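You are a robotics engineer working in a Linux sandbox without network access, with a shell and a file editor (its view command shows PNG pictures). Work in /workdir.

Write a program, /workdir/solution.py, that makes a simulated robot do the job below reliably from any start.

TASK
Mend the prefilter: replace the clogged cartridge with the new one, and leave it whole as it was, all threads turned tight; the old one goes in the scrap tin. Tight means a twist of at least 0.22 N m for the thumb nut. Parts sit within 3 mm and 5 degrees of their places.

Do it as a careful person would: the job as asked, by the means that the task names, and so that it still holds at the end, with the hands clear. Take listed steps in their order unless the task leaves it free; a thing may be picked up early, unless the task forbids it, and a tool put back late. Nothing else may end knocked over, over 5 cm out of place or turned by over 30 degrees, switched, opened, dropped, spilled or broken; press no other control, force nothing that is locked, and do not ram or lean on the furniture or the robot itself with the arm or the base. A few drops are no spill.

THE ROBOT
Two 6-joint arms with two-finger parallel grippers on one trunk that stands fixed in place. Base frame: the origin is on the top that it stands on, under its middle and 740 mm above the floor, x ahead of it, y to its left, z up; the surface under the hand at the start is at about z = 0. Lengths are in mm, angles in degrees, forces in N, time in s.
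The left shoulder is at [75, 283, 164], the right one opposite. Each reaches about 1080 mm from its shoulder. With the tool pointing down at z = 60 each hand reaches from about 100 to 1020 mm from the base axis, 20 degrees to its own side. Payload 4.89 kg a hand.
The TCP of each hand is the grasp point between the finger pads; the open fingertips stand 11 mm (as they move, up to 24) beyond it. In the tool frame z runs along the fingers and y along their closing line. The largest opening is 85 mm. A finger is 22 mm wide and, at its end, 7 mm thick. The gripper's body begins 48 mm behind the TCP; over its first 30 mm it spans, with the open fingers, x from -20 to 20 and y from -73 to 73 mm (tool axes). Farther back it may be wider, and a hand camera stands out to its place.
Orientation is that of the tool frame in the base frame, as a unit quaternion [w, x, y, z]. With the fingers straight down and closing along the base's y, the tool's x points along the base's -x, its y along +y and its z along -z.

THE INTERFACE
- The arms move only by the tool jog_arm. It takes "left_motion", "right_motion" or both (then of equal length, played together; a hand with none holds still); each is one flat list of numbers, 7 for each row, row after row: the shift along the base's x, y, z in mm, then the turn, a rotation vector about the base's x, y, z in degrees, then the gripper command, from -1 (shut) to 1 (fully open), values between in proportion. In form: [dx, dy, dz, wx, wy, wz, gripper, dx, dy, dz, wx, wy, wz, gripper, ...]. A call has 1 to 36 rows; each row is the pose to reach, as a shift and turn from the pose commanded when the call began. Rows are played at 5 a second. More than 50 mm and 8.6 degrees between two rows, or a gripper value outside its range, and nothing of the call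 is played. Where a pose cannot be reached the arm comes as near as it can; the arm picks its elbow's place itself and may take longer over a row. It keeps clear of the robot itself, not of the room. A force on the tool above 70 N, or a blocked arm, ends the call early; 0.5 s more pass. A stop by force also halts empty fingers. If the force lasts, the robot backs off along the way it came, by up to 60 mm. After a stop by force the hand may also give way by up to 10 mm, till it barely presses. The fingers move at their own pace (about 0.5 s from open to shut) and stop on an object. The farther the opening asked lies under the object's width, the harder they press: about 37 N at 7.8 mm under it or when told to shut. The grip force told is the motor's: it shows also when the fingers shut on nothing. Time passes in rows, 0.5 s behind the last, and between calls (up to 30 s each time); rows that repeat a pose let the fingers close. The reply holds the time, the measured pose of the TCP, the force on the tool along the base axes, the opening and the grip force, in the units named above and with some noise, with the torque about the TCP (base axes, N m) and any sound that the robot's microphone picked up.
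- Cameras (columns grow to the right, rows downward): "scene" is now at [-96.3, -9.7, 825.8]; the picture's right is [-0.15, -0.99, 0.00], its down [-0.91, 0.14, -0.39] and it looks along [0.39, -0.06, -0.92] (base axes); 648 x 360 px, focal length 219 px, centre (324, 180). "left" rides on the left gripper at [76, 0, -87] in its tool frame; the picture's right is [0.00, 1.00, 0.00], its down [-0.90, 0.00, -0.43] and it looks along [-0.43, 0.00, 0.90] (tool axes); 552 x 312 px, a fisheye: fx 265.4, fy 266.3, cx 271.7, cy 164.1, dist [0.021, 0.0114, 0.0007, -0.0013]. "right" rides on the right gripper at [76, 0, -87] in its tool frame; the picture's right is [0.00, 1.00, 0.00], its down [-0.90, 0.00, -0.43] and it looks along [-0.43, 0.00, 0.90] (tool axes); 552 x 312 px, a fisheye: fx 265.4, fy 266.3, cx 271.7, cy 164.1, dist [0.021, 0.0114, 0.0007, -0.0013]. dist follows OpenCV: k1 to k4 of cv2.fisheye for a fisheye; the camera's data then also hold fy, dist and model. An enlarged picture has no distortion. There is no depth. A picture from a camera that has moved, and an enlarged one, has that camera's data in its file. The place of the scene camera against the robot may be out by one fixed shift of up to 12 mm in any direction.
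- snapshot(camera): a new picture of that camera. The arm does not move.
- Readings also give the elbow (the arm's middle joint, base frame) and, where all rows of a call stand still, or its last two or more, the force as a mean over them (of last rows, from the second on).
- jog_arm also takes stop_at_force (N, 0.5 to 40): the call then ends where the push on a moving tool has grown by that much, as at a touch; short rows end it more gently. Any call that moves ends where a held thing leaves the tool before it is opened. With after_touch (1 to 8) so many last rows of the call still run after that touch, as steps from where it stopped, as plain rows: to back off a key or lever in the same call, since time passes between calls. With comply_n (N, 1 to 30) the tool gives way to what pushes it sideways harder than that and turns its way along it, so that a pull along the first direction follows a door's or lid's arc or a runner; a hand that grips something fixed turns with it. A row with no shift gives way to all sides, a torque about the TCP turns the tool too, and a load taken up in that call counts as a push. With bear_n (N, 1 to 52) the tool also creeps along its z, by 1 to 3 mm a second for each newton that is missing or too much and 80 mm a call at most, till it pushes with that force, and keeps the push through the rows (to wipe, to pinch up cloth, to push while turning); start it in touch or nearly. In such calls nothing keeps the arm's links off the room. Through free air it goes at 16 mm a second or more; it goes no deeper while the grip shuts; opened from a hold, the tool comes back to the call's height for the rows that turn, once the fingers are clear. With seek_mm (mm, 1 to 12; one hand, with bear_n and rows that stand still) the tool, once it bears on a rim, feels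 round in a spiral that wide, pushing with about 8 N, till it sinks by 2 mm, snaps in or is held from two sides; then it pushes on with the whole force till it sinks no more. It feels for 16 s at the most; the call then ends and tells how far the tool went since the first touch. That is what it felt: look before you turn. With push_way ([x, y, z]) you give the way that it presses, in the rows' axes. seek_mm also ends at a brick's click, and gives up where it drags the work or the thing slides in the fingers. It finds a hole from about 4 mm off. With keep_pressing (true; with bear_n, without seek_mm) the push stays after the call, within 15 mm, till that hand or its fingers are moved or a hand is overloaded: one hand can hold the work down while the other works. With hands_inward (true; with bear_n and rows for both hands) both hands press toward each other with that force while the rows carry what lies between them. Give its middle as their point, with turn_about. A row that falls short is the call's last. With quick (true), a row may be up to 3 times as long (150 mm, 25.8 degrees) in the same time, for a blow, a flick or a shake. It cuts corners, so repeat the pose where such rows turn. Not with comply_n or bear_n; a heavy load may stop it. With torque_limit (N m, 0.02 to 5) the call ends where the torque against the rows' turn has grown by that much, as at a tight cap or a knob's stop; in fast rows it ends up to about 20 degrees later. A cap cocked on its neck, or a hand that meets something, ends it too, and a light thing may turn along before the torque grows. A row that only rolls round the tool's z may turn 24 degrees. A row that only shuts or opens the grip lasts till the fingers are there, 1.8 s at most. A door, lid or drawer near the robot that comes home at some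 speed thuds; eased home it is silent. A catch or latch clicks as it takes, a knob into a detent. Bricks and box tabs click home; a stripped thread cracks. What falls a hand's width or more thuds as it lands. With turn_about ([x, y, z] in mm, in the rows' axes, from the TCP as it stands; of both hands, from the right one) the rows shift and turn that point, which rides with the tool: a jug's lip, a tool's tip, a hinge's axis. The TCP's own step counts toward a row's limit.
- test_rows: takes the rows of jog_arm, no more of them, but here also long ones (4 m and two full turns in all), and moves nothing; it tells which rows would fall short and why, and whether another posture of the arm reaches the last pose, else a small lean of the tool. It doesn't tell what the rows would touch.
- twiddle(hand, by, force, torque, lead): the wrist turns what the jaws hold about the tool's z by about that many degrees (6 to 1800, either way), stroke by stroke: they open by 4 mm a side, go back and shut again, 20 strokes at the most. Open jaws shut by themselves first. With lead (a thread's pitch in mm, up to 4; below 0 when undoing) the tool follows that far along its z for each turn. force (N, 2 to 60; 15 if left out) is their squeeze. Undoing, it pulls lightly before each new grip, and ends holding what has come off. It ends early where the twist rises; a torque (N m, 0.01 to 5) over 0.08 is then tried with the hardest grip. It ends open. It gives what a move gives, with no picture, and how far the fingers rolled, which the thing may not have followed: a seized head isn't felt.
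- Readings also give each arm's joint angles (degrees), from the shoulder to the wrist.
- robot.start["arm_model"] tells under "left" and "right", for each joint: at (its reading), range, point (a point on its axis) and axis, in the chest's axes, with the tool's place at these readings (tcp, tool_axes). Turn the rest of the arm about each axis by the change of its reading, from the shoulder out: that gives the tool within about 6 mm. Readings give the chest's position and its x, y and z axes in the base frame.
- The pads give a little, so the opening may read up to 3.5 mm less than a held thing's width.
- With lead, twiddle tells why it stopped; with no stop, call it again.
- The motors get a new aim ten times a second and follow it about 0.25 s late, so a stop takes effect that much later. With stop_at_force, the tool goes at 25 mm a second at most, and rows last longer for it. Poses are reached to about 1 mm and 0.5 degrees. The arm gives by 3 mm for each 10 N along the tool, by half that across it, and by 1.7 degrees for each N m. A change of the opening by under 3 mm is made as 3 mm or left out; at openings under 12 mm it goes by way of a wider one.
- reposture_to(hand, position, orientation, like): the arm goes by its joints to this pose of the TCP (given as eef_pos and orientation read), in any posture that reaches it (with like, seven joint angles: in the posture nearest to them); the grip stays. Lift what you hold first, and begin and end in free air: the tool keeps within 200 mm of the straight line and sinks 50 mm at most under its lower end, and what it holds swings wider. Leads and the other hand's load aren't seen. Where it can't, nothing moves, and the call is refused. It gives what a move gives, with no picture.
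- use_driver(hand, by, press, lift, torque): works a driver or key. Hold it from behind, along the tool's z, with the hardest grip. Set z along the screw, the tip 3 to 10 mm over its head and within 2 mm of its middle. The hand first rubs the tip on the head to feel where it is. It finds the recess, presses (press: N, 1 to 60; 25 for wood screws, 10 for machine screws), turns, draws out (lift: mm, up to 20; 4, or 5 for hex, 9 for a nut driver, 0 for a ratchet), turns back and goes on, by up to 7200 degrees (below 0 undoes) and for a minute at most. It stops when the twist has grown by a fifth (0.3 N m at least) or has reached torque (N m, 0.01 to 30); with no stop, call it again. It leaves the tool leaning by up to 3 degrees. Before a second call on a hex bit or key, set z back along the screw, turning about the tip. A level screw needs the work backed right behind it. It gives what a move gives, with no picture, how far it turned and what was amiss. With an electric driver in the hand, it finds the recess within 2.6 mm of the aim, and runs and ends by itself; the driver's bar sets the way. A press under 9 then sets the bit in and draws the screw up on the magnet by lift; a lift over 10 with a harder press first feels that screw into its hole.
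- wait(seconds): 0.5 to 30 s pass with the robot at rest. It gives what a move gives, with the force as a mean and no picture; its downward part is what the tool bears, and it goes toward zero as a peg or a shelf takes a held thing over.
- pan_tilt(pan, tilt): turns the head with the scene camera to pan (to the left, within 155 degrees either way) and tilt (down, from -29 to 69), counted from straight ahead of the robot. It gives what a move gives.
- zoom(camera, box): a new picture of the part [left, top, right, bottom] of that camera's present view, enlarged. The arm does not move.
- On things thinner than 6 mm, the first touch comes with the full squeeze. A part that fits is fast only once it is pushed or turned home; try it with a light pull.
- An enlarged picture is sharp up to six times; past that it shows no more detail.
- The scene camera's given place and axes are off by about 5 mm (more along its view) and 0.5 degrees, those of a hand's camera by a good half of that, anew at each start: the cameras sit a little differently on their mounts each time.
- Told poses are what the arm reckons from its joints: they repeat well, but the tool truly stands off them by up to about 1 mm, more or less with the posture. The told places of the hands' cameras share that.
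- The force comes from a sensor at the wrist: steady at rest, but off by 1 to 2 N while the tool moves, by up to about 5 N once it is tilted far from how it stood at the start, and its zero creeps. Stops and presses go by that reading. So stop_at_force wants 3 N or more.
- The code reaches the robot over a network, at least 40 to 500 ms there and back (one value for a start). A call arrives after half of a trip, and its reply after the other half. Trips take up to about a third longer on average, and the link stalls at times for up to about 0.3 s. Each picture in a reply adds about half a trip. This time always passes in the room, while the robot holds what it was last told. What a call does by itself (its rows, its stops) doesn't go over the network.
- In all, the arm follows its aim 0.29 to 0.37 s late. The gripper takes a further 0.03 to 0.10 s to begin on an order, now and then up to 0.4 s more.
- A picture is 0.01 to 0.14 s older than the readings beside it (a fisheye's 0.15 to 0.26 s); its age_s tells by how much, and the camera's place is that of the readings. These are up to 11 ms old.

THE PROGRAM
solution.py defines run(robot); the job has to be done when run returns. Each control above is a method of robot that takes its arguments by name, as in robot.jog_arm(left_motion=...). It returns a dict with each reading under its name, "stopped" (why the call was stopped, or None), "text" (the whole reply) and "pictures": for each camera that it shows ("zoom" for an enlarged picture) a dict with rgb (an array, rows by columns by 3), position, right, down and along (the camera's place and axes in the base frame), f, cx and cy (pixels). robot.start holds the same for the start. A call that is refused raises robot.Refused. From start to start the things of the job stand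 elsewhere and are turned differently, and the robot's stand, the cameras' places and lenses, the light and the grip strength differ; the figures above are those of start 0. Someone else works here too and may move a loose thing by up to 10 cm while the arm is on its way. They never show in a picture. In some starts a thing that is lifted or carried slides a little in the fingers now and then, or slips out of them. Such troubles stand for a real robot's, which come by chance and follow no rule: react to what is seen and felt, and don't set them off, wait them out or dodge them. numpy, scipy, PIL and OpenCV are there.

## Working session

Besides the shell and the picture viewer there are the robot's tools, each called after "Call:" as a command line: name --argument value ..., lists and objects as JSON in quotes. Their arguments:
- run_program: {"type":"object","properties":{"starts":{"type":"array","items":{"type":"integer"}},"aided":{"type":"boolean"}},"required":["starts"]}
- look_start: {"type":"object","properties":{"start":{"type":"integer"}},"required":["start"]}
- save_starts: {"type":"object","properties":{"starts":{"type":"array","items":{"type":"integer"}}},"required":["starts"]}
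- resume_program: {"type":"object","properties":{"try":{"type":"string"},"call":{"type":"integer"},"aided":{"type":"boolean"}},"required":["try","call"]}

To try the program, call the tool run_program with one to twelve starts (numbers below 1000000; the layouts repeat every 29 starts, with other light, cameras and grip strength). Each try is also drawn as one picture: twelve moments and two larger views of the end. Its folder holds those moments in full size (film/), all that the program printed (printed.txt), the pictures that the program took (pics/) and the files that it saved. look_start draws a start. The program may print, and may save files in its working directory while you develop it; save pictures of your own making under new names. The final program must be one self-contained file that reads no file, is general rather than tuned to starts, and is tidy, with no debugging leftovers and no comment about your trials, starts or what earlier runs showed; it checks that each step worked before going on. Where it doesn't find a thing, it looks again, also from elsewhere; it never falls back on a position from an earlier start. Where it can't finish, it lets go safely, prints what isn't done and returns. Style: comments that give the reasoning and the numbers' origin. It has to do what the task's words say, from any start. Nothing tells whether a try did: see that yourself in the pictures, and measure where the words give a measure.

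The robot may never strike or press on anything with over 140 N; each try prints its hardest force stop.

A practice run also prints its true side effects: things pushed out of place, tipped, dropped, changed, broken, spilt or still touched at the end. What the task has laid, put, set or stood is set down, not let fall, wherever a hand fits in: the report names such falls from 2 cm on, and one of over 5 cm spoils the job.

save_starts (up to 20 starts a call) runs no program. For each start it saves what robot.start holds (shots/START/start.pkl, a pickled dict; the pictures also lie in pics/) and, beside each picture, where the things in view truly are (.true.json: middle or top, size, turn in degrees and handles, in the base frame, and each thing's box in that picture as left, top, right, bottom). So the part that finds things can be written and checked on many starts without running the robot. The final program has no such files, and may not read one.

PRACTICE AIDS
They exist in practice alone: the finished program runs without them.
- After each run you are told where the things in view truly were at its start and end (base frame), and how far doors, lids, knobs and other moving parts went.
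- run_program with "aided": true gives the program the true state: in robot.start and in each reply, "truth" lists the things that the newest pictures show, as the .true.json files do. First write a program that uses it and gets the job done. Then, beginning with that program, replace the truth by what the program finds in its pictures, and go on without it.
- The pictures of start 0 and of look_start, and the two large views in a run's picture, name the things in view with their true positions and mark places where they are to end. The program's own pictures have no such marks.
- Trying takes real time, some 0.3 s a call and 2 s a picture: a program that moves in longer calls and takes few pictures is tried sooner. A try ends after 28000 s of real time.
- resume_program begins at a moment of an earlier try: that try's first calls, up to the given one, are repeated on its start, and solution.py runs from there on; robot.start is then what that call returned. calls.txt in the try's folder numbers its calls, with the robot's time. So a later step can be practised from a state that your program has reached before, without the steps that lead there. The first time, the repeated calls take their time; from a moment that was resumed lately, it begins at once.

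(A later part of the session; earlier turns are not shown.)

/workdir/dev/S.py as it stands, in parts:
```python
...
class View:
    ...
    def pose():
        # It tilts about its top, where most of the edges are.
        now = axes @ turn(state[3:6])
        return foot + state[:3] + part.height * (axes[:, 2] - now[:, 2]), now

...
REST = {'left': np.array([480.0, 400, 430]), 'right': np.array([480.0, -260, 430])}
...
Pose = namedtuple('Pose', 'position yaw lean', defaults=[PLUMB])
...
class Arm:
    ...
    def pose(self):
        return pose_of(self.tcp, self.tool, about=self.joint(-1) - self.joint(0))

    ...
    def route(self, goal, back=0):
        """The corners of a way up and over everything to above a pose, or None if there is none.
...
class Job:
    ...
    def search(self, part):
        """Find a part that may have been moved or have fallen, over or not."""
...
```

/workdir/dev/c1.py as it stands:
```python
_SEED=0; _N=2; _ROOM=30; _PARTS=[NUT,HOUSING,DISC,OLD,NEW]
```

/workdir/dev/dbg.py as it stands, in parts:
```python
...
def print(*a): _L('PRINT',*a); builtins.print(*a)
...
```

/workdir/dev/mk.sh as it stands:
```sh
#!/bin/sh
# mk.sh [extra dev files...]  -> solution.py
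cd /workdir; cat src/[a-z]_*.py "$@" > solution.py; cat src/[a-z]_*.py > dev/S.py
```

View /workdir/runs/026_start0/film.png

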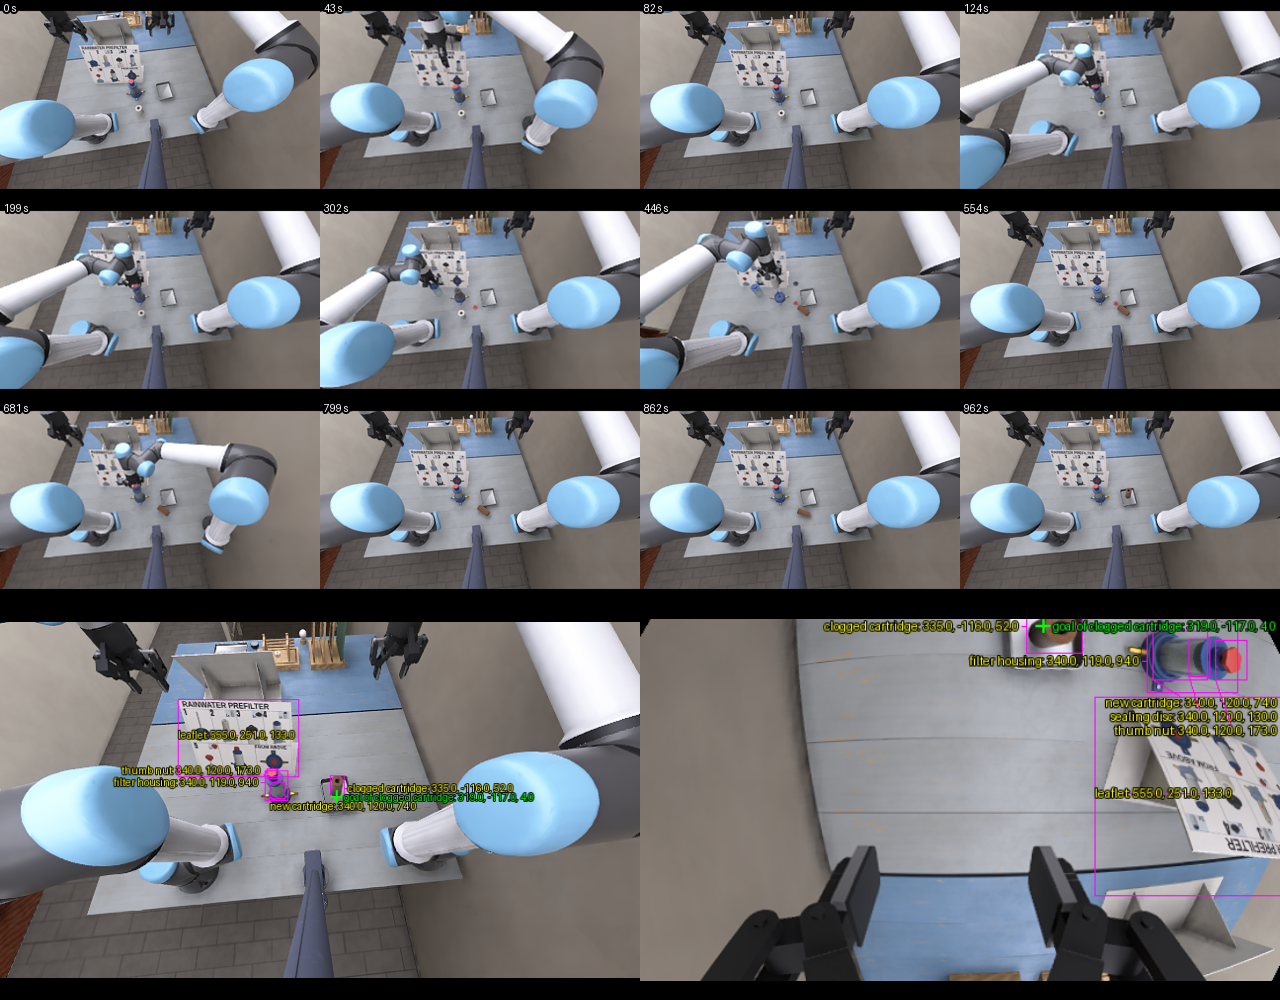

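```bash
cd /workdir && grep -vE "^\[[0-9]+ #[0-9]+\]    (inspect|opening)" runs/026_start0/log.txt | cut -c1-260 | sed -n '/clear_up/,$p'; sed -n '/hand_over left/,/start_thread/p' runs/026_start0/log.txt | cut -c1-220 | head -12
```

```text
[791 #415] clear_up right
[793 #417]    tin [442.5  -6.5   0. ] 172 0.23
[793 #417] discard right
[799 #421]    tin [ 315.  -117.5    0. ] 4 0.97
[799 #421] search left clogged cartridge
[799 #423] identify left clogged cartridge [154.5 -75.5  47.5]
[808 #424]    reach left P([154.5 -75.5 310. ] yaw 0 lean 0) 0 of 15
[813 #426]    reach left P([154.5 -75.5 310. ] yaw -90 lean 0) 0 of 12
[813 #427]    identified True | [203.3 -65.2  24. ] t90 q0.88 | [203.4 -65.2  24. ] t90 q0.88 | [199.  -53.7  47.5] t0 q0.30 ([203.0, -65.0, 23.0], -11.0, 136.0, 90)
[813 #427] grip_askew left clogged cartridge
[816 #428]    reach left P([190.3 -74.5  35.2] yaw -134 lean 15) 0 of 63
[829 #432] clamp left clogged cartridge 47.4
[831 #433] hand_over left
[833 #434]    stop stopped in row 7 (left hand): the held thing left the tool; the commanded pose is now the measured one {} [190.2 -73.7 134.2] yaw -133.8 [0.4, 0.3, -0.1] ([188.0, -65.0, 24.0], -9.0, 155.0, 90)
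[833 #434] PRINT Mishap: the clogged cartridge slipped out of the fingers.
[833 #434] free_hand left
[837 #436] search left clogged cartridge
[844 #440] identify left clogged cartridge [151.5 -80.   47.5]
[850 #441]    reach left P([151.5 -80.  310. ] yaw 0 lean 0) 0 of 15
[855 #443]    reach left P([151.5 -80.  310. ] yaw -90 lean 0) 0 of 12
[855 #444]    identified True | [185.8 -64.   24. ] t90 q0.81 | [185.8 -64.   24. ] t90 q0.80 | [196.5 -65.7  28.1] t92 q0.28 ([185.0, -64.0, 24.0], -7.0, 155.0, 90)
[855 #444] clear_up left
[855 #445]    tin [ 315. -116.    0.] 4 0.93
[855 #445] discard left
[862 #449]    tin [ 316.5 -119.     0. ] 4 0.97
[862 #449] search left clogged cartridge
[862 #451] identify left clogged cartridge [153.  -77.   47.5]
[871 #452]    reach left P([153. -77. 310.] yaw 0 lean 0) 0 of 15
[875 #454]    reach left P([153. -77. 310.] yaw -90 lean 0) 0 of 12
[875 #455]    identified True | [185.6 -64.1  24. ] t90 q0.82 | [185.7 -64.2  24. ] t90 q0.82 | [196.3 -65.4  29. ] t93 q0.29 ([185.0, -64.0, 24.0], -7.0, 155.0, 90)
[875 #455] grip_askew left clogged cartridge
[878 #456]    reach left P([179.1 -77.7  25.3] yaw -116 lean 0) 0 of 44
[891 #460] clamp left clogged cartridge 47.4
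[893 #461] hand_over left
[904 #464]    reach left P([440.  20. 430.] yaw -120 lean 45) 0 of 8
[904 #464] take_from left left right
[919 #473] clamp right clogged cartridge 47.9
[932 #478] scrap right
[935 #479]    reach right P([ 351.4 -116.6  106. ] yaw 0 lean 0) 50 of 75
[935 #480]    tin [ 307.5 -117.5    0. ] 4 0.76
[937 #481]    reach right P([ 342.4 -115.1  106. ] yaw 0 lean 0) 50 of 75
[937 #482]    tin [ 318.  -117.5    0. ] 4 0.72
[940 #483]    reach right P([ 336.  -116.2  106. ] yaw 0 lean 0) 10 of 75
[940 #484]    tin [ 316.5 -116.     0. ] 4 0.72
[940 #484] set_down right [ 336.  -116.2    4. ] 0
[940 #484] check_grasp right
[940 #485]    grasp top [-0.4 -0.1  8. ] [-0.   0.4]
[952 #488]    stop  {'stop_at_force': 4} [ 335.5 -116.6  106.2] yaw 0.1 [-0.3, 0.2, 0.8] ([335.0, -116.0, 52.0], 4.0, -112.0, 0)
[955 #491] free_hand right
[962 #494] PRINT The prefilter is mended.
[586 #318] hand_over left
[597 #321]    reach left P([440.  20. 430.] yaw 0 lean 90) 0 of 8
[597 #321] take_from left left right
[605 #325]    inspect thumb nut exp [438.4  16.3 430.2] -> [437.8  16.5 430.5] dtilt 1.6 q 0.87 spin 23.1 ([431.0, 7.0, 431.0], 411.0, -39.0, 90)
[612 #329] clamp right thumb nut 37.6
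[613 #330]    opening 37.6 [-0.8, 2.5, 0.8]
[622 #334] screw_on right
[622 #334] start_thread right
[831 #433] hand_over left
[833 #434]    stop stopped in row 7 (left hand): the held thing left the tool; the commanded pose is now the measured one {} [190.2 -73.7 134.2] yaw -133.8 [0.4, 0.3, -0.1] ([188.0, -65.0, 24.0], -9.0, 155.0, 90)
[833 #434] PRINT Mishap: the clogged cartridge slipped out of the fingers.
[833 #434] free_hand left
```

```bash
cd /workdir && echo '_SEED=1; _N=4; _ROOM=30; _PARTS=[NUT,HOUSING,DISC,OLD,NEW]' > dev/c1.py && dev/mk.sh dev/dbg.py dev/x3.py dev/c1.py
```

```text
(no output)
```

Call:
run_program --starts '[1,2,3,4,5,6]' --aided true

```text
start 1: the program ran to its end; ended at 1039 s after 648 calls; force stops 0; side effects: rf clogged was dropped, not set down; picture: runs/027_start1/film.png
truly, at the start (base frame, mm): new cartridge middle [359.0, 13.0, 48.0], turned 123.0 degrees; sealing disc middle [290.0, 120.0, 130.0], turned -90.0 degrees; filter housing middle [290.0, 120.0, 94.0], turned -90.0 degrees; thumb nut middle [290.0, 120.0, 173.0], turned -90.0 degrees; clogged cartridge middle [290.0, 120.0, 74.0], turned -90.0 degrees; scrap top [415.0, -146.0, 4.0], turned -60.0 degrees; leaflet middle [551.0, 280.0, 133.0], turned -97.0 degrees; scrap tin middle [415.0, -146.0, 18.0], turned -60.0 degrees
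truly, at the end (base frame, mm): new cartridge middle [115.0, 298.0, 24.0], turned 83.0 degrees; sealing disc middle [194.0, 334.0, 9.0], turned 144.0 degrees; filter housing middle [262.0, -44.0, 68.0], turned -90.0 degrees; thumb nut middle [-89.0, 339.0, 11.0], turned 48.0 degrees; clogged cartridge middle [21.0, 94.0, 24.0], turned 47.0 degrees; scrap top [415.0, -146.0, 4.0], turned -60.0 degrees; leaflet middle [911.0, 320.0, 133.0], turned 90.0 degrees; scrap tin middle [415.0, -146.0, 18.0], turned -60.0 degrees; leaflet middle [575.0, 275.0, 133.0], turned -92.0 degrees
Mishap: dropped on purpose.
Mishap: dropped on purpose.
Mishap: dropped on purpose.
Mishap: dropped on purpose.
Mishap: something is in the way at [459. 113. 135.].
Mishap: something is in the way at [605.  96. 217.].
Mishap: the fingers met something beside the new cartridge.
Mishap: the left arm has no way to [480. 400. 430.].
Mishap: the left arm has no way to [480. 400. 430.].
Mishap: the left arm has no way to [480. 400. 430.].
Mishap: the left arm has no way to [480. 400. 430.].
Mishap: the left arm has no way to [480. 400. 430.].
Mishap: the left arm has no way to [480. 400. 430.].
Mishap: the left arm has no way to [480. 400. 430.].
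Mishap: the left arm has no way to [480. 400. 430.].
Not done: fit the new cartridge; fit the sealing disc; fit the housing; screw the thumb nut tight; leave the clogged cartridge in the scrap tin; take the hands clear.

start 2: the program ran to its end; ended at 695 s after 483 calls; force stops 0; side effects: rf clogged was dropped, not set down; picture: runs/027_start2/film.png
truly, at the start (base frame, mm): new cartridge middle [196.0, -38.0, 48.0], turned 65.0 degrees; sealing disc middle [340.0, 70.0, 130.0], turned -90.0 degrees; filter housing middle [340.0, 70.0, 94.0], turned -90.0 degrees; thumb nut middle [340.0, 70.0, 173.0], turned -90.0 degrees; clogged cartridge middle [340.0, 70.0, 74.0], turned -90.0 degrees; scrap top [255.0, -231.0, 4.0], turned -119.0 degrees; leaflet middle [647.0, 119.0, 133.0], turned -101.0 degrees
truly, at the end (base frame, mm): new cartridge middle [340.0, 70.0, 74.0], turned 66.0 degrees; sealing disc middle [339.0, 70.0, 130.0], turned 17.0 degrees; filter housing middle [339.0, 70.0, 94.0], turned -27.0 degrees; thumb nut middle [390.0, -86.0, 11.0], turned 140.0 degrees; clogged cartridge middle [296.0, 232.0, 24.0], turned 112.0 degrees; scrap top [255.0, -231.0, 4.0], turned -119.0 degrees; scrap tin middle [255.0, -231.0, 18.0], turned -119.0 degrees; leaflet middle [647.0, 119.0, 133.0], turned -101.0 degrees
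Mishap: dropped on purpose.
Mishap: dropped on purpose.
Mishap: dropped on purpose.
Mishap: dropped on purpose.
Mishap: the left arm has no way to [480. 400. 430.].
Mishap: the left arm has no way to [480. 400. 430.].
Mishap: the left arm has no way to [480. 400. 430.].
Mishap: the left arm has no way to [480. 400. 430.].
Mishap: the left arm has no way to [480. 400. 430.].
Mishap: the left arm has no way to [480. 400. 430.].
Mishap: the left arm has no way to [480. 400. 430.].
Mishap: the left arm has no way to [480. 400. 430.].
Mishap: the left arm has no way to [480. 400. 430.].
Mishap: the left arm has no way to [480. 400. 430.].
Mishap: the left arm has no way to [480. 400. 430.].
Mishap: the left arm has no way to [480. 400. 430.].
Not done: screw the thumb nut tight; leave the clogged cartridge in the scrap tin; take the hands clear.

start 3: the program ran to its end; ended at 1050 s after 694 calls; force stops 0; side effects: none; picture: runs/027_start3/film.png
truly, at the start (base frame, mm): new cartridge middle [428.0, 30.0, 48.0], turned 137.0 degrees; sealing disc middle [340.0, 120.0, 130.0], turned -90.0 degrees; filter housing middle [340.0, 120.0, 94.0], turned -90.0 degrees; thumb nut middle [340.0, 120.0, 173.0], turned -90.0 degrees; clogged cartridge middle [340.0, 120.0, 74.0], turned -90.0 degrees; scrap top [395.0, -123.0, 4.0], turned -146.0 degrees; scrap tin middle [395.0, -123.0, 18.0], turned -146.0 degrees; leaflet middle [656.0, 159.0, 133.0], turned -96.0 degrees
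truly, at the end (base frame, mm): new cartridge middle [340.0, 120.0, 74.0], turned -5.0 degrees; sealing disc middle [339.0, 120.0, 130.0], turned -32.0 degrees; filter housing middle [15.0, 178.0, 33.0], turned -108.0 degrees; thumb nut middle [107.0, -75.0, 13.0], turned 43.0 degrees; clogged cartridge middle [392.0, -124.0, 52.0], turned -90.0 degrees; leaflet middle [656.0, 159.0, 133.0], turned -96.0 degrees; leaflet middle [961.0, 320.0, 133.0], turned 90.0 degrees
Mishap: dropped on purpose.
Mishap: dropped on purpose.
Mishap: the left arm has no way to [480. 400. 430.].
Mishap: dropped on purpose.
Mishap: dropped on purpose.
Mishap: the left arm has no way to [480. 400. 430.].
Mishap: the left arm has no way to [480. 400. 430.].
Mishap: the left arm has no way to [480. 400. 430.].
Mishap: the left arm has no way to [480. 400. 430.].
Mishap: the left arm has no way to [480. 400. 430.].
Mishap: the left arm has no way to [480. 400. 430.].
Mishap: the left arm has no way to [480. 400. 430.].
Mishap: the left arm has no way to [480. 400. 430.].
Mishap: the left arm has no way to [480. 400. 430.].
Mishap: the left arm has no way to [480. 400. 430.].
Mishap: the left arm has no way to [480. 400. 430.].
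Mishap: the left arm has no way to [480. 400. 430.].
Not done: fit the housing; screw the thumb nut tight; leave the clogged cartridge in the scrap tin; take the hands clear.

start 4: the program ran to its end; ended at 579 s after 373 calls; force stops 0; side effects: rf disc on the floor; picture: runs/027_start4/film.png
truly, at the start (base frame, mm): new cartridge middle [220.0, 87.0, 48.0], turned 36.0 degrees; sealing disc middle [340.0, 70.0, 130.0], turned -90.0 degrees; filter housing middle [340.0, 70.0, 94.0], turned -90.0 degrees; thumb nut middle [340.0, 70.0, 173.0], turned -90.0 degrees; clogged cartridge middle [340.0, 70.0, 74.0], turned -90.0 degrees; scrap top [394.0, -172.0, 4.0], turned -154.0 degrees; scrap tin middle [394.0, -172.0, 18.0], turned -154.0 degrees; leaflet middle [633.0, 110.0, 133.0], turned -95.0 degrees
truly, at the end (base frame, mm): new cartridge middle [220.0, 84.0, 48.0], turned 35.0 degrees; filter housing middle [285.0, 196.0, 68.0], turned -99.0 degrees; thumb nut middle [121.0, 112.0, 11.0], turned 117.0 degrees; clogged cartridge middle [340.0, 70.0, 74.0], turned -90.0 degrees; scrap top [394.0, -172.0, 4.0], turned -154.0 degrees; leaflet middle [961.0, 270.0, 133.0], turned 90.0 degrees; leaflet middle [633.0, 110.0, 133.0], turned -95.0 degrees; scrap tin middle [394.0, -172.0, 18.0], turned -154.0 degrees
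Mishap: dropped on purpose.
Mishap: dropped on purpose.
Mishap: dropped on purpose.
Mishap: the left arm has no way to [480. 400. 430.].
Mishap: the left arm has no way to [480. 400. 430.].
Mishap: the left arm has no way to [480. 400. 430.].
Mishap: the left arm has no way to [480. 400. 430.].
Mishap: the left arm has no way to [480. 400. 430.].
Mishap: the left arm has no way to [480. 400. 430.].
Mishap: the left arm has no way to [480. 400. 430.].
Mishap: the left arm has no way to [480. 400. 430.].
Mishap: the left arm has no way to [480. 400. 430.].
Mishap: the left arm has no way to [480. 400. 430.].
Mishap: the left arm has no way to [480. 400. 430.].
Mishap: the left arm has no way to [480. 400. 430.].
Mishap: the left arm has no way to [480. 400. 430.].
Not done: take out the clogged cartridge; fit the new cartridge; fit the sealing disc; fit the housing; screw the thumb nut tight; leave the clogged cartridge in the scrap tin; take the hands clear.

start 5: the program ran to its end; ended at 606 s after 331 calls; force stops 0; side effects: rf clogged was dropped, not set down; picture: runs/027_start5/film.png
truly, at the start (base frame, mm): new cartridge middle [240.0, 55.0, 48.0], turned -1.0 degrees; sealing disc middle [340.0, 120.0, 130.0], turned -90.0 degrees; filter housing middle [340.0, 120.0, 94.0], turned -90.0 degrees; thumb nut middle [340.0, 120.0, 173.0], turned -90.0 degrees; clogged cartridge middle [340.0, 120.0, 74.0], turned -90.0 degrees; scrap top [365.0, -161.0, 4.0], turned -124.0 degrees; leaflet middle [528.0, 264.0, 133.0], turned -89.0 degrees; scrap tin middle [365.0, -161.0, 18.0], turned -124.0 degrees
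truly, at the end (base frame, mm): new cartridge middle [-9.0, 98.0, 23.0], turned -131.0 degrees; sealing disc middle [242.0, -64.0, 9.0], turned -90.0 degrees; filter housing middle [187.0, 214.0, 68.0], turned -144.0 degrees; thumb nut middle [183.0, 300.0, 13.0], turned -155.0 degrees; clogged cartridge middle [123.0, -16.0, 24.0], turned -22.0 degrees; scrap top [365.0, -161.0, 4.0], turned -124.0 degrees; scrap tin middle [365.0, -161.0, 18.0], turned -124.0 degrees
Mishap: dropped on purpose.
Mishap: dropped on purpose.
Mishap: dropped on purpose.
Mishap: dropped on purpose.
Mishap: the left arm has no way to [480. 400. 430.].
Mishap: the left arm has no way to [480. 400. 430.].
Mishap: the left arm has no way to [480. 400. 430.].
Mishap: the left arm has no way to [480. 400. 430.].
Mishap: the left arm has no way to [480. 400. 430.].
Mishap: the left arm has no way to [480. 400. 430.].
Mishap: the left arm has no way to [480. 400. 430.].
Mishap: the left arm has no way to [480. 400. 430.].
Mishap: the left arm has no way to [480. 400. 430.].
Mishap: the left arm has no way to [480. 400. 430.].
Mishap: the left arm has no way to [480. 400. 430.].
Not done: fit the new cartridge; fit the sealing disc; fit the housing; screw the thumb nut tight; leave the clogged cartridge in the scrap tin; take the hands clear.

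start 6: the program ran to its end; ended at 592 s after 430 calls; force stops 0; side effects: rf disc is still touched; rf clogged was dropped, not set down; picture: runs/027_start6/film.png
truly, at the start (base frame, mm): new cartridge middle [411.0, -17.0, 48.0], turned 58.0 degrees; filter housing middle [290.0, 70.0, 94.0], turned -90.0 degrees; thumb nut middle [290.0, 70.0, 173.0], turned -90.0 degrees; clogged cartridge middle [290.0, 70.0, 74.0], turned -90.0 degrees; scrap top [185.0, -200.0, 4.0], turned -122.0 degrees; leaflet middle [607.0, 55.0, 133.0], turned -83.0 degrees
truly, at the end (base frame, mm): new cartridge middle [290.0, 70.0, 74.0], turned 58.0 degrees; sealing disc middle [57.0, -41.0, 16.0], turned -113.0 degrees; filter housing middle [109.0, 299.0, 33.0], turned 97.0 degrees; thumb nut middle [-8.0, -355.0, 11.0], turned 82.0 degrees; clogged cartridge middle [195.0, 221.0, 24.0], turned -102.0 degrees; scrap top [185.0, -200.0, 4.0], turned -122.0 degrees; scrap tin middle [185.0, -200.0, 18.0], turned -122.0 degrees
Mishap: dropped on purpose.
Mishap: the thumb nut is nowhere to be seen.
Mishap: dropped on purpose.
Mishap: the right arm has no way to [ 480. -260.  430.].
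Mishap: dropped on purpose.
Mishap: dropped on purpose.
Mishap: the left arm fell short of [ 61. -48. 225.].
Mishap: the left arm fell short of [ 60. -48. 225.].
Mishap: the left arm fell short of [ 60. -48. 225.].
Mishap: the left arm fell short of [ 60. -48. 225.].
Mishap: the left arm fell short of [ 60. -48. 225.].
Mishap: the left arm fell short of [ 60. -48. 225.].
Mishap: the left arm fell short of [ 60. -48. 225.].
Mishap: the left arm fell short of [ 60. -48. 225.].
Mishap: the left arm fell short of [ 60. -48. 225.].
Mishap: the left arm fell short of [ 60. -48. 225.].
Mishap: the left arm fell short of [ 60. -48. 225.].
Mishap: the left arm fell short of [ 60. -48. 225.].
Not done: fit the sealing disc; fit the housing; screw the thumb nut tight; leave the clogged cartridge in the scrap tin; take the hands clear.
```

```bash
cd /workdir && cat > dev/lg.sh <<'E'
#!/bin/sh
# lg.sh RUN from-regex [lines] [width]
grep -vE "^\[[0-9]+ #[0-9]+\]    (inspect|grasp top|opening|stop  |tin )|clamp left thumb|clamp right thumb|check_grasp" /workdir/runs/$1/log.txt | sed -n "/$2/,\$p" | cut -c1-${4:-200} | head -${3:-40}
E
chmod +x dev/lg.sh; for s in 2 3 4 5; do echo == $s; grep -vE "^\[[0-9]+ #[0-9]+\]    (inspect|grasp top|opening|stop  |tin )" runs/027_start$s/log.txt | grep -m1 -B7 "no way" | cut -c1-200; done
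```

```text
== 2
[619 #317]    identified True | [202.3 229.9  13.4] t51 q0.77 | [196.3 227.   13.4] t34 q0.46 | [200.3 228.2  11. ] t0 q0.45 ([203.0, 231.0, 14.0], -14.0, -98.0, 54)
[619 #317] grip_askew right thumb nut
[635 #320]    reach left P([196.9 231.   32.7] yaw 13 lean 15) 7 of 33
[648 #324] clamp left thumb nut 37.6
[659 #327]    reach left P([387.3 -96.4  27.3] yaw -105 lean 40) 0 of 30
[659 #328] set_down left [390. -86.   0.] -105
[659 #328] check_grasp left
[676 #335] PRINT Mishap: the left arm has no way to [480. 400. 430.].
== 3
[412 #218]    reach left P([633.9  75.6 310. ] yaw 0 lean 0) 0 of 15
[418 #220]    reach left P([633.9  75.6 310. ] yaw -90 lean 0) 0 of 12
[418 #221]    identified False | [665.1  19.7  33. ] t90 q0.36 | [581.8  37.7  68. ] t0 q0.33 | [615.2  36.3  33. ] t90 q0.30 ([15.0, 178.0, 33.0], 0.0, -108.0, 90)
[418 #221] identify left housing [778.5   0.   68. ]
[422 #222]    reach left P([778.5   0.  310. ] yaw 0 lean 0) 0 of 15
[427 #224]    reach left P([778.5   0.  310. ] yaw 90 lean 0) 1 of 12
[427 #225]    identified False | [830.8 -73.2  44.7] t91 q0.24 | [871.7 145.2  70.8] t105 q0.24 | [865.9  65.3  33. ] t90 q0.19 ([15.0, 178.0, 33.0], 0.0, -108.0, 90)
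[427 #225] PRINT Mishap: the left arm has no way to [480. 400. 430.].
== 4
[553 #246]    reach left P([735.5  33.  310. ] yaw 0 lean 0) 5 of 15
[559 #248]    reach left P([835.5 133.  310. ] yaw -90 lean 0) 4 of 12
[559 #249]    identified False | [809.4  58.5  13.5] t136 q0.17 | [828.1  76.8  18.2] t169 q0.11 | [828.5  74.1  20.2] t141 q0.10 ([512.0, 813.0, -726.0], -756.0, -6.0, 136)
[559 #249] identify left sealing disc [859.5  60.    9. ]
[566 #250]    reach left P([759.5  60.  310. ] yaw 0 lean 0) 5 of 15
[573 #252]    reach left P([859.5 260.  310. ] yaw -90 lean 0) 8 of 12
[573 #253]    identified False | [829.   95.8  18.4] t168 q0.11 | [829.2  84.3  20.1] t144 q0.11 | [835.4  92.7  16.3] t139 q0.07 ([512.0, 813.0, -726.0], -756.0, -6.0, 136)
[573 #253] PRINT Mishap: the left arm has no way to [480. 400. 430.].
== 5
[589 #273]    identified False | [504.  100.4  37.5] t95 q0.40 | [504.   99.4  30.4] t86 q0.38 | [485.8 174.7  47.5] t0 q0.35 ([-9.0, 98.0, 23.0], -11.0, -131.0, 90)
[589 #273] identify left new cartridge [ 321.  -195.5   47.5]
[594 #274]    reach left P([ 321.  -195.5  310. ] yaw 0 lean 0) 0 of 15
[600 #276]    reach left P([ 321.  -195.5  310. ] yaw -90 lean 0) 0 of 12
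[600 #277]    identified True | [ 377.9 -125.8   24. ] t90 q0.55 | [ 329.3 -196.4   32.4] t93 q0.52 | [ 329.4 -196.4   32.7] t87 q0.52 ([-9.0, 98.0, 23.0], -11.0, -131.0, 90)
[600 #277] put_on left new cartridge
[600 #277] search left new cartridge
[600 #277] PRINT Mishap: the left arm has no way to [480. 400. 430.].
```

```bash
cd /workdir && ls runs/027_start5; tail -15 runs/027_start5/calls.txt | cut -c1-400; tail -18 runs/027_start2/calls.txt | head -8 | cut -c1-400
```

```text
calls.txt
film
film.png
log.txt
pics
printed.txt
solution.py
317 594.9 s zoom
318 596.2 s test_rows
319 599.8 s jog_arm
320 600.1 s zoom
321 601.4 s test_rows
322 601.8 s test_rows
323 602.1 s test_rows
324 602.5 s test_rows
325 602.9 s test_rows
326 603.3 s test_rows
327 603.7 s test_rows
328 604.0 s test_rows
329 604.6 s test_rows
330 605.0 s test_rows
331 605.4 s test_rows
466 691.0 s test_rows
467 691.2 s test_rows
468 691.4 s test_rows
469 691.6 s test_rows
470 691.8 s test_rows
471 692.0 s test_rows
472 692.2 s test_rows
473 692.5 s test_rows
```

```bash
cd /workdir && cat > dev/x4.py <<'E'

def run(robot):
    job=Job(robot); a=job.left; a.rod=np.array([340.,120,0])
    print(a.pose, job.right.pose.position, robot.start['left_joint angles'])
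    tr=robot.test_rows
    class R:
        def __getattr__(s,k): return getattr(robot,k)
        def test_rows(s,**k):
            r=tr(**k); print(np.round(np.reshape(list(k.values())[0],(-1,7)),0)[[0,1,2,-2,-1]]); print(r['text']); return r
    a.robot=R()
    print(a.route(Pose(REST['left'],0)))
E
dev/mk.sh dev/x4.py
```

```text
(no output)
```

Call:
resume_program --try "027_start5" --call 319 --aided true

```text
start 5: the program ran to its end; ended at 601 s after 3 calls; force stops 0; side effects: rf clogged was dropped, not set down; picture: runs/028_start5/film.png
truly, at the start (base frame, mm): new cartridge middle [240.0, 55.0, 48.0], turned -1.0 degrees; sealing disc middle [340.0, 120.0, 130.0], turned -90.0 degrees; filter housing middle [340.0, 120.0, 94.0], turned -90.0 degrees; thumb nut middle [340.0, 120.0, 173.0], turned -90.0 degrees; clogged cartridge middle [340.0, 120.0, 74.0], turned -90.0 degrees; scrap top [365.0, -161.0, 4.0], turned -124.0 degrees; leaflet middle [528.0, 264.0, 133.0], turned -89.0 degrees; scrap tin middle [365.0, -161.0, 18.0], turned -124.0 degrees
truly, at the end (base frame, mm): new cartridge middle [-9.0, 98.0, 23.0], turned -131.0 degrees; sealing disc middle [242.0, -64.0, 9.0], turned -90.0 degrees; filter housing middle [187.0, 214.0, 68.0], turned -144.0 degrees; thumb nut middle [183.0, 300.0, 13.0], turned -155.0 degrees; clogged cartridge middle [123.0, -16.0, 24.0], turned -22.0 degrees; scrap top [365.0, -161.0, 4.0], turned -124.0 degrees; scrap tin middle [365.0, -161.0, 18.0], turned -124.0 degrees
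Pose(position=array([ 321.1, -195.2,  310.2]), yaw=np.float64(-90.0), lean=array([[ 9.99995999e-01, -8.00233668e-06,  2.82882602e-03],
       [-8.00233668e-06,  9.99983995e-01,  5.65765203e-03],
       [-2.82882602e-03, -5.65765203e-03,  9.99979994e-01]])) [ 480.  -259.7  430.3] [55.5, 22.5, 0.0, 68.2, 90.8, 90.2, -34.4]
[[  0.   0.  60.   0.   0.   0.   1.]
 [  0.   0. 120.   0.   0.   0.   1.]
 [ 18.  66. 120.  -0.   0.  10.   1.]
 [159. 595. 120.  -0.   0.  90.   1.]
 [159. 595. 120.  -0.   0.  90.   1.]]
left hand would fall short: row 2 (row 2: the arm would meet the other arm; short by 30.0 mm and 0.0 degrees; another posture of the arm reaches the last pose)
None
```

```bash
cd /workdir && grep -vE "^\[[0-9]+ #[0-9]+\]    (inspect|grasp top|opening|stop  |tin |reach left P\(.* 310\. \] yaw (0|-90) )|clamp left thumb|clamp right thumb|check_grasp|identify|free_hand|TEXT" runs/027_start1/log.txt | sed -n '/DROP/,$p' | cut -c1-175 | head -90
```

```text
[244 #144] DROP thumb nut [131.3 186.4   0. ] z 266 ang 59
[244 #144] PRINT Mishap: dropped on purpose.
[246 #145] search left thumb nut
[256 #151]    identified False ([-89.0, 339.0, 11.0], 0.0, 48.0, 180)
[258 #153]    identified False ([-89.0, 339.0, 11.0], 0.0, 48.0, 180)
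[280 #162]    identified False | [478.3 167.4  13.4] t51 q0.43 | [476.8 165.3  13.4] t51 q0.42 | [477.3 170.3  19. ] t90 q0.42 ([-89.0, 339.0, 11.0], 0.0, 48.0, 180)
[286 #163]    reach left P([562. 290. 310.] yaw 0 lean 0) 0 of 15
[290 #165]    reach left P([562. 290. 310.] yaw -90 lean 0) 0 of 12
[290 #166]    identified True | [528.2 316.   26.5] t94 q0.48 | [520.8 310.9  19. ] t90 q0.46 | [523.  319.5  19. ] t90 q0.36 ([-89.0, 339.0, 11.0], 0.0, 48.0, 180)
[290 #166] take_off left thumb nut
[290 #166] take_off left housing
[297 #167]    reach left P([290.3 120.1 172. ] yaw 0 lean 0) 0 of 19
[302 #171] grip left housing
[307 #174] clamp left housing 36.1
[314 #177]    reach left P([264. -44. 146.] yaw 0 lean 0) 0 of 30
[314 #179] set_down left [264. -44.   0.] 0
[330 #186] take_off left sealing disc
[335 #188]    reach left P([290.3 120.1 151. ] yaw 0 lean 0) 0 of 19
[341 #192] grip left sealing disc
[349 #197] clamp left sealing disc 22.0
[369 #204] DROP sealing disc [230.3 223.2   0. ] z 267 ang 83
[369 #204] PRINT Mishap: dropped on purpose.
[371 #205] search left sealing disc
[388 #210]    reach left P([103.5 201.  310. ] yaw 90 lean 0) 7 of 15
[393 #213]    identified False | [ 66.9 339.1  13.5] t136 q0.11 ([194.0, 334.0, 9.0], 0.0, 144.0, 180)
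[397 #214]    reach left P([411.  13. 310.] yaw 0 lean 0) 0 of 15
[401 #216]    reach left P([411.  13. 310.] yaw -90 lean 0) 0 of 12
[401 #217]    identified False | [372.3  22.9  24.7] t139 q0.34 | [374.1   2.9  18.2] t138 q0.29 | [370.1  14.2  13.5] t136 q0.29 ([194.0, 334.0, 9.0], 0.0, 144.0, 180)
[409 #221]    identified False | [ 359.  -109.8   22.5] t142 q0.26 | [ 338.7 -122.    13.5] t136 q0.23 | [ 333.9 -141.4   13.5] t136 q0.23 ([194.0, 334.0, 9.0], 0.0, 144.0, 18
[417 #225]    identified False | [607.2 191.4  17.7] t129 q0.16 | [607.  155.7   9. ] t0 q0.15 | [607.6 144.5  13.5] t136 q0.15 ([194.0, 334.0, 9.0], 0.0, 144.0, 180)
[426 #229]    identified False | [ 348.8 -171.8   13.5] t136 q0.25 | [ 390.6 -226.    13.5] t136 q0.21 | [ 405.3 -228.1   10.4] t122 q0.20 ([194.0, 334.0, 9.0], 0.0, 144.0, 18
[436 #233]    identified False | [ 485.8 -165.    16.4] t134 q0.35 | [ 434.1 -228.2   13.5] t136 q0.31 | [ 479.9 -171.1   13.5] t136 q0.31 ([194.0, 334.0, 9.0], 0.0, 144.0, 18
[453 #237]    reach left P([192. 336. 310.] yaw 0 lean 0) 0 of 15
[457 #239]    reach left P([192. 336. 310.] yaw -90 lean 0) 0 of 12
[457 #240]    identified True | [194. 335.   9.] t180 q0.64 | [196.1 332.7   5.9] t162 q0.39 | [193.5 335.    8.5] t173 q0.37 ([194.0, 334.0, 9.0], 0.0, 144.0, 180)
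[457 #240] take_off left sealing disc
[457 #240] discard left
[468 #245]    reach left P([290.3 120.1 128. ] yaw 0 lean 0) 0 of 19
[475 #249] grip left clogged cartridge
[484 #255] clamp left clogged cartridge 47.9
[486 #256] scrap left
[502 #262] DROP clogged cartridge [217.   14.3   0. ] z 217 ang 24
[502 #262] PRINT Mishap: dropped on purpose.
[504 #263] search left clogged cartridge
[520 #271]    identified True | [ 85.7 155.8  24. ] t90 q0.79 | [ 83.8 155.1  24. ] t90 q0.59 | [ 80.2 146.8  24. ] t90 q0.20 ([85.0, 156.0, 24.0], 0.0, -137.0, 90)
[520 #271] put_on left new cartridge
[524 #272]    reach left P([360.  13. 102.] yaw 0 lean 0) 0 of 19
[532 #278] grip left new cartridge
[540 #283] clamp left new cartridge 47.9
[542 #284] fit_on_rod left
[558 #290] DROP new cartridge [226.7 211.3   0. ] z 234 ang 32
[558 #290] PRINT Mishap: dropped on purpose.
[560 #291] search left new cartridge
[581 #299]    identified False | [209.7 -26.2  47.5] t0 q0.28 | [291.4  30.   26.3] t90 q0.28 | [207.1 -22.6  24. ] t90 q0.27 ([115.0, 298.0, 24.0], -3.0, 83.0, 90)
[590 #303]    identified True | [462.6 127.   24. ] t90 q0.50 | [462.7 127.1  24. ] t90 q0.46 | [478.5 100.8  24. ] t90 q0.44 ([115.0, 298.0, 24.0], -3.0, 83.0, 90)
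[590 #303] put_on left new cartridge
[590 #303] search left new cartridge
[609 #308]    reach left P([522. 139. 310.] yaw 0 lean 0) 0 of 15
[613 #310]    reach left P([522. 139. 310.] yaw -90 lean 0) 0 of 12
[613 #311]    identified False | [480.2 102.5  29.3] t93 q0.35 | [503.5 123.6  28.9] t87 q0.35 | [479.9 102.8  30.5] t89 q0.34 ([115.0, 298.0, 24.0], -3.0, 83.0, 90)
[618 #312]    reach left P([453. 103. 310.] yaw 0 lean 0) 0 of 15
[623 #314]    reach left P([453. 103. 310.] yaw -90 lean 0) 0 of 12
[623 #315]    identified False | [484.4 108.2  29. ] t89 q0.43 | [484.3 108.3  28.9] t91 q0.42 | [491.4 108.4  55.4] t4 q0.42 ([115.0, 298.0, 24.0], -3.0, 83.0, 90)
[632 #319]    identified False | [493.7 123.   38.3] t81 q0.46 | [492.7 122.3  34.5] t99 q0.43 | [563.1 124.8  47.5] t0 q0.38 ([115.0, 298.0, 24.0], -3.0, 83.0, 90)
[641 #323]    identified True | [461.1 127.1  24. ] t90 q0.48 | [461.  127.2  24. ] t90 q0.44 | [478.3 101.   24. ] t90 q0.43 ([115.0, 298.0, 24.0], -3.0, 83.0, 90)
[641 #323] grip_askew left new cartridge
[644 #324]    reach left P([459.2 112.3  25.3] yaw -97 lean 0) 0 of 44
[652 #327] PRINT Mishap: something is in the way at [459. 113. 135.].
[654 #328] put_on left new cartridge
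[654 #328] search left new cartridge
[671 #333]    reach left P([528. 139. 310.] yaw 0 lean 0) 0 of 15
[675 #335]    reach left P([528. 139. 310.] yaw -90 lean 0) 0 of 12
[675 #336]    identified False | [505.8 121.7  24. ] t90 q0.36 | [506.6 122.3  30.9] t93 q0.36 | [461.9 109.1  47.5] t0 q0.34 ([115.0, 298.0, 24.0], -3.0, 83.0, 90)
[680 #337]    reach left P([534. 205. 310.] yaw 0 lean 0) 0 of 15
[684 #339]    reach left P([534. 205. 310.] yaw -90 lean 0) 0 of 12
[684 #340]    identified False | [479.8 261.5  47.5] t0 q0.36 | [530.9 151.8  55.6] t2 q0.35 | [568.8 217.8  24. ] t90 q0.32 ([115.0, 298.0, 24.0], -3.0, 83.0, 90)
[693 #344]    identified False | [492.2 107.   47.5] t0 q0.43 | [466.  124.3  24. ] t90 q0.37 | [488.   50.   47.5] t0 q0.34 ([115.0, 298.0, 24.0], -3.0, 83.0, 90)
[698 #345]    reach left P([288.  34. 310.] yaw 0 lean 0) 0 of 15
[702 #347]    reach left P([288.  34. 310.] yaw -90 lean 0) 0 of 12
[702 #348]    identified False | [318.6  62.9  56.3] t3 q0.34 | [290.7  28.1  30.4] t95 q0.26 | [290.2  26.9  32.4] t88 q0.23 ([115.0, 298.0, 24.0], -3.0, 83.0, 90)
[711 #352]    identified False | [ 427.8 -186.8   24. ] t90 q0.44 | [ 427.8 -186.9   24. ] t90 q0.44 | [ 386.9 -114.9   24. ] t90 q0.37 ([115.0, 298.0, 24.0], -3.0, 83.0, 90)
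[716 #353]    reach left P([ 63. -77. 310.] yaw 0 lean 0) 0 of 15
[721 #355]    reach left P([ 63. -77. 310.] yaw -90 lean 0) 0 of 12
[721 #356]    identified False | [ 13.5 -80.   24. ] t90 q0.39 | [ -8.2 -38.4  24. ] t90 q0.37 | [ -8.1 -38.2  24. ] t90 q0.37 ([115.0, 298.0, 24.0], -3.0, 83.0, 90)
[743 #363]    identified False | [613.2 190.1  41.3] t93 q0.33 | [613.3 191.1  41.3] t90 q0.33 | [605.4 123.7  41.1] t87 q0.31 ([115.0, 298.0, 24.0], -3.0, 83.0, 90)
[748 #364]    reach left P([720. 126. 310.] yaw 0 lean 0) 0 of 15
[752 #366]    reach left P([720. 126. 310.] yaw -90 lean 0) 0 of 12
[752 #367]    identified False | [690.7 201.2  30.7] t88 q0.24 | [676.4  85.   24. ] t90 q0.20 | [719.  195.8  24. ] t90 q0.19 ([115.0, 298.0, 24.0], -3.0, 83.0, 90)
[762 #371]    identified True | [607.6 111.3  24. ] t90 q0.67 | [607.6 111.5  24. ] t90 q0.62 | [632.7  12.9  24. ] t90 q0.29 ([115.0, 298.0, 24.0], -3.0, 83.0, 90)
[762 #371] grip_askew left new cartridge
```

View /workdir/runs/027_start1/film.png

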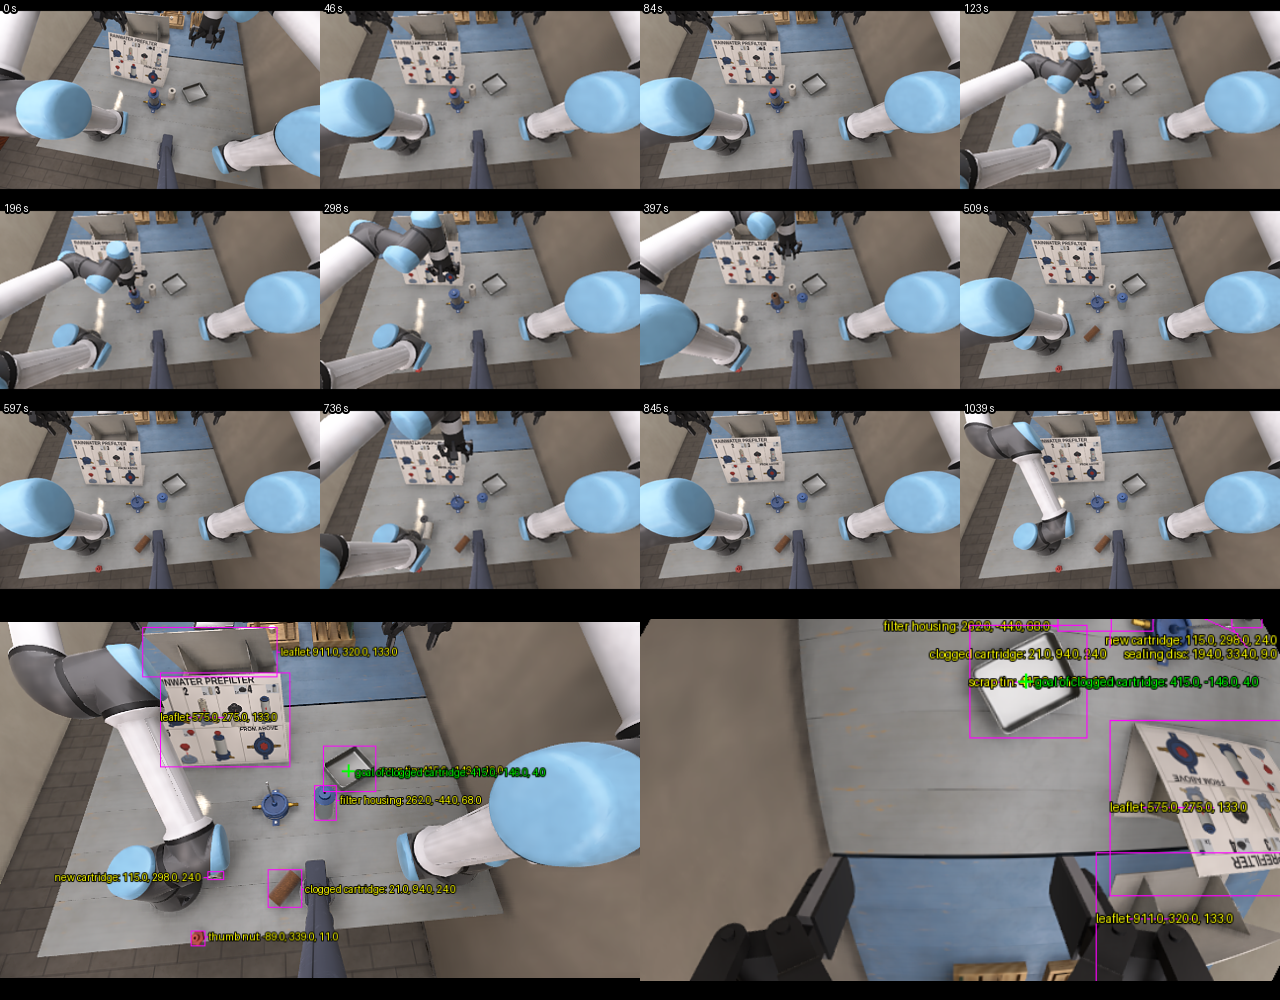

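```bash
cd /workdir && cat > dev/lg.sh <<'E'
#!/bin/sh
# lg.sh RUN from-regex [lines] [width]
grep -vE "^\[[0-9]+ #[0-9]+\]    (inspect|grasp top|opening|stop  |tin |reach [a-z]* P\(.* 310\. \] yaw |identified False)|clamp left thumb|clamp right thumb|check_grasp|identify|free_hand|TEXT|on purpose" /workdir/runs/$1/log.txt | sed -n "/$2/,\$p" | sed 's/  */ /g' | cut -c1-${4:-170} | head -${3:-40}
E
dev/lg.sh 027_start6 DROP 48; grep -h "identified" runs/02[67]_*/log.txt | python -c "
import sys,re,numpy as np
for l in sys.stdin:
    m=re.search(r'identified (\w+) \| \[([^\]]*)\] t(\d+) q([\d.]+).*\(\[([^\]]*)\], \S+, \S+, (\d+)\)',l)
    if not m: continue
    p=np.array(m[2].split(),float); t=np.array(m[5].split(','),float); ok=np.linalg.norm(p-t)<12
    if ok or float(m[4])>0.44: print('T' if ok else 'F',m[1],p,m[3],m[6],m[4],end=' ;; ')
"
```

```text
[238 #141] DROP thumb nut [180.5 91.9 0. ] z 262 ang 64
[240 #142] search left thumb nut
[263 #153] reach left P([645. 190. 310.] yaw 0 lean 0) 0 of 15
[314 #176] reach right P([791. -14. 310.] yaw -90 lean 0) 1 of 15
[314 #177] PRINT Mishap: the thumb nut is nowhere to be seen.
[314 #177] take_off right thumb nut
[314 #177] take_off right housing
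[318 #178] reach right P([290.3 70.1 172. ] yaw 0 lean 0) 0 of 19
[323 #182] grip right housing
[330 #186] clamp right housing 36.1
[344 #192] DROP housing [130.6 8.6 0. ] z 291 ang 32
[346 #193] search right housing
[346 #193] PRINT Mishap: the right arm has no way to [ 480. -260. 430.].
[346 #193] take_off right housing
[346 #193] take_off right sealing disc
[348 #194] reach right P([290.3 70.1 151. ] yaw 0 lean 0) 0 of 19
[354 #198] grip right sealing disc
[364 #205] clamp right sealing disc 22.0
[383 #212] DROP sealing disc [231. -70.5 0. ] z 271 ang 84
[384 #213] search right sealing disc
[414 #225] identified True | [ 61.7 -38. 9. ] t0 q0.59 | [ 58.9 -37.1 13.5] t136 q0.45 | [ 53.9 -34.8 19.3] t136 q0.42 ([61.0, -38.0, 9.0], 0.0, -110.0, 0)
[414 #225] take_off left sealing disc
[414 #225] discard left
[427 #230] reach left P([290.3 70.1 128. ] yaw 0 lean 0) 0 of 19
[433 #234] grip left clogged cartridge
[443 #241] clamp left clogged cartridge 47.9
[445 #242] scrap left
[459 #248] DROP clogged cartridge [328.8 193.3 0. ] z 259 ang 37
[461 #249] search left clogged cartridge
[475 #257] identified True | [195.6 221.2 24. ] t90 q0.82 | [195.6 221.2 24. ] t90 q0.81 | [160.5 224.3 47.5] t0 q0.27 ([195.0, 221.0, 24.0], -1.0, -102.0, 90)
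[475 #257] put_on left new cartridge
[479 #258] reach left P([411. -17. 102.] yaw 0 lean 0) 0 of 19
[488 #264] grip left new cartridge
[495 #269] clamp left new cartridge 47.9
[497 #270] fit_on_rod left
[518 #280] put_on left sealing disc
[526 #282] reach left None None of 19
[526 #282] search left sealing disc
[539 #285] reach left P([ 60. -41. 310.] yaw 0 lean 0) 0 of 15
[543 #287] reach left P([ 60. -41. 310.] yaw -90 lean 0) 0 of 12
[543 #288] identified True | [ 61.7 -38.1 9. ] t0 q0.63 | [ 59.2 -36.4 13.5] t136 q0.43 | [ 59.6 -37.6 13.5] t136 q0.37 ([61.0, -38.0, 9.0], 0.0, -110.0, 0)
[551 #290] reach left None None of 19
[551 #290] grip_askew left sealing disc
[560 #291] reach left P([ 60.1 -47.3 28.1] yaw -60 lean 30) 20 of 66
[573 #295] clamp left sealing disc 22.0
[576 #297] PRINT Mishap: the left arm fell short of [ 61. -48. 225.].
[577 #299] PRINT Mishap: the left arm fell short of [ 60. -48. 225.].
[579 #301] PRINT Mishap: the left arm fell short of [ 60. -48. 225.].
T True [243.4  -2.9  11. ] 180 180 0.73 ;; T True [202.8 -65.5  24. ] 90 90 0.81 ;; T True [279.7  -7.1  11. ] 180 180 0.71 ;; T True [203.3 -65.2  24. ] 90 90 0.88 ;; T True [185.8 -64.   24. ] 90 90 0.81 ;; T True [185.6 -64.1  24. ] 90 90 0.82 ;; F True [528.2 316.   26.5] 94 180 0.48 ;; T True [194. 335.   9.] 180 180 0.64 ;; T True [ 85.7 155.8  24. ] 90 90 0.79 ;; F True [462.6 127.   24. ] 90 90 0.50 ;; F False [493.7 123.   38.3] 81 90 0.46 ;; F True [461.1 127.1  24. ] 90 90 0.48 ;; F True [607.6 111.3  24. ] 90 90 0.67 ;; F False [513.5  99.3  47.5] 0 90 0.46 ;; F True [506.8 100.2  24. ] 90 90 0.48 ;; F False [617.3  87.4  24. ] 90 90 0.45 ;; F False [923.1 577.8  24. ] 90 90 0.45 ;; T True [202.2 230.5  13.4] 51 54 0.69 ;; T True [162.2 102.9  68. ] 0 0 0.81 ;; T True [287.8 205.9   9.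 ] 0 0 0.73 ;; T True [278.7 273.6  24. ] 90 90 0.76 ;; T True [202.3 229.9  13.4] 51 54 0.77 ;; T True [106.6 -76.7  13.4] 51 51 0.80 ;; T True [124.   99.6   9. ] 0 0 0.84 ;; T True [258.7  65.9  24. ] 90 90 0.89 ;; T True [258.2  66.9  24. ] 90 90 0.85 ;; F False [360.6 119.7  33. ] 90 90 0.45 ;; T True [120.2 115.2  11. ] 180 180 0.70 ;; T True [285.7 195.1  68. ] 0 0 0.81 ;; T True [183.5 300.5  13.4] 51 51 0.81 ;; T True [187.2 212.9  68. ] 0 0 0.80 ;; T True [122.8 -16.4  24. ] 90 90 0.77 ;; F True [ 377.9 -125.8   24. ] 90 90 0.55 ;; F False [591.6 161.9  19. ] 90 84 0.46 ;; T True [ 61.7 -38.    9. ] 0 0 0.59 ;; T True [195.6 221.2  24. ] 90 90 0.82 ;; T True [ 61.7 -38.1   9. ] 0 0 0.63 ;; 
```

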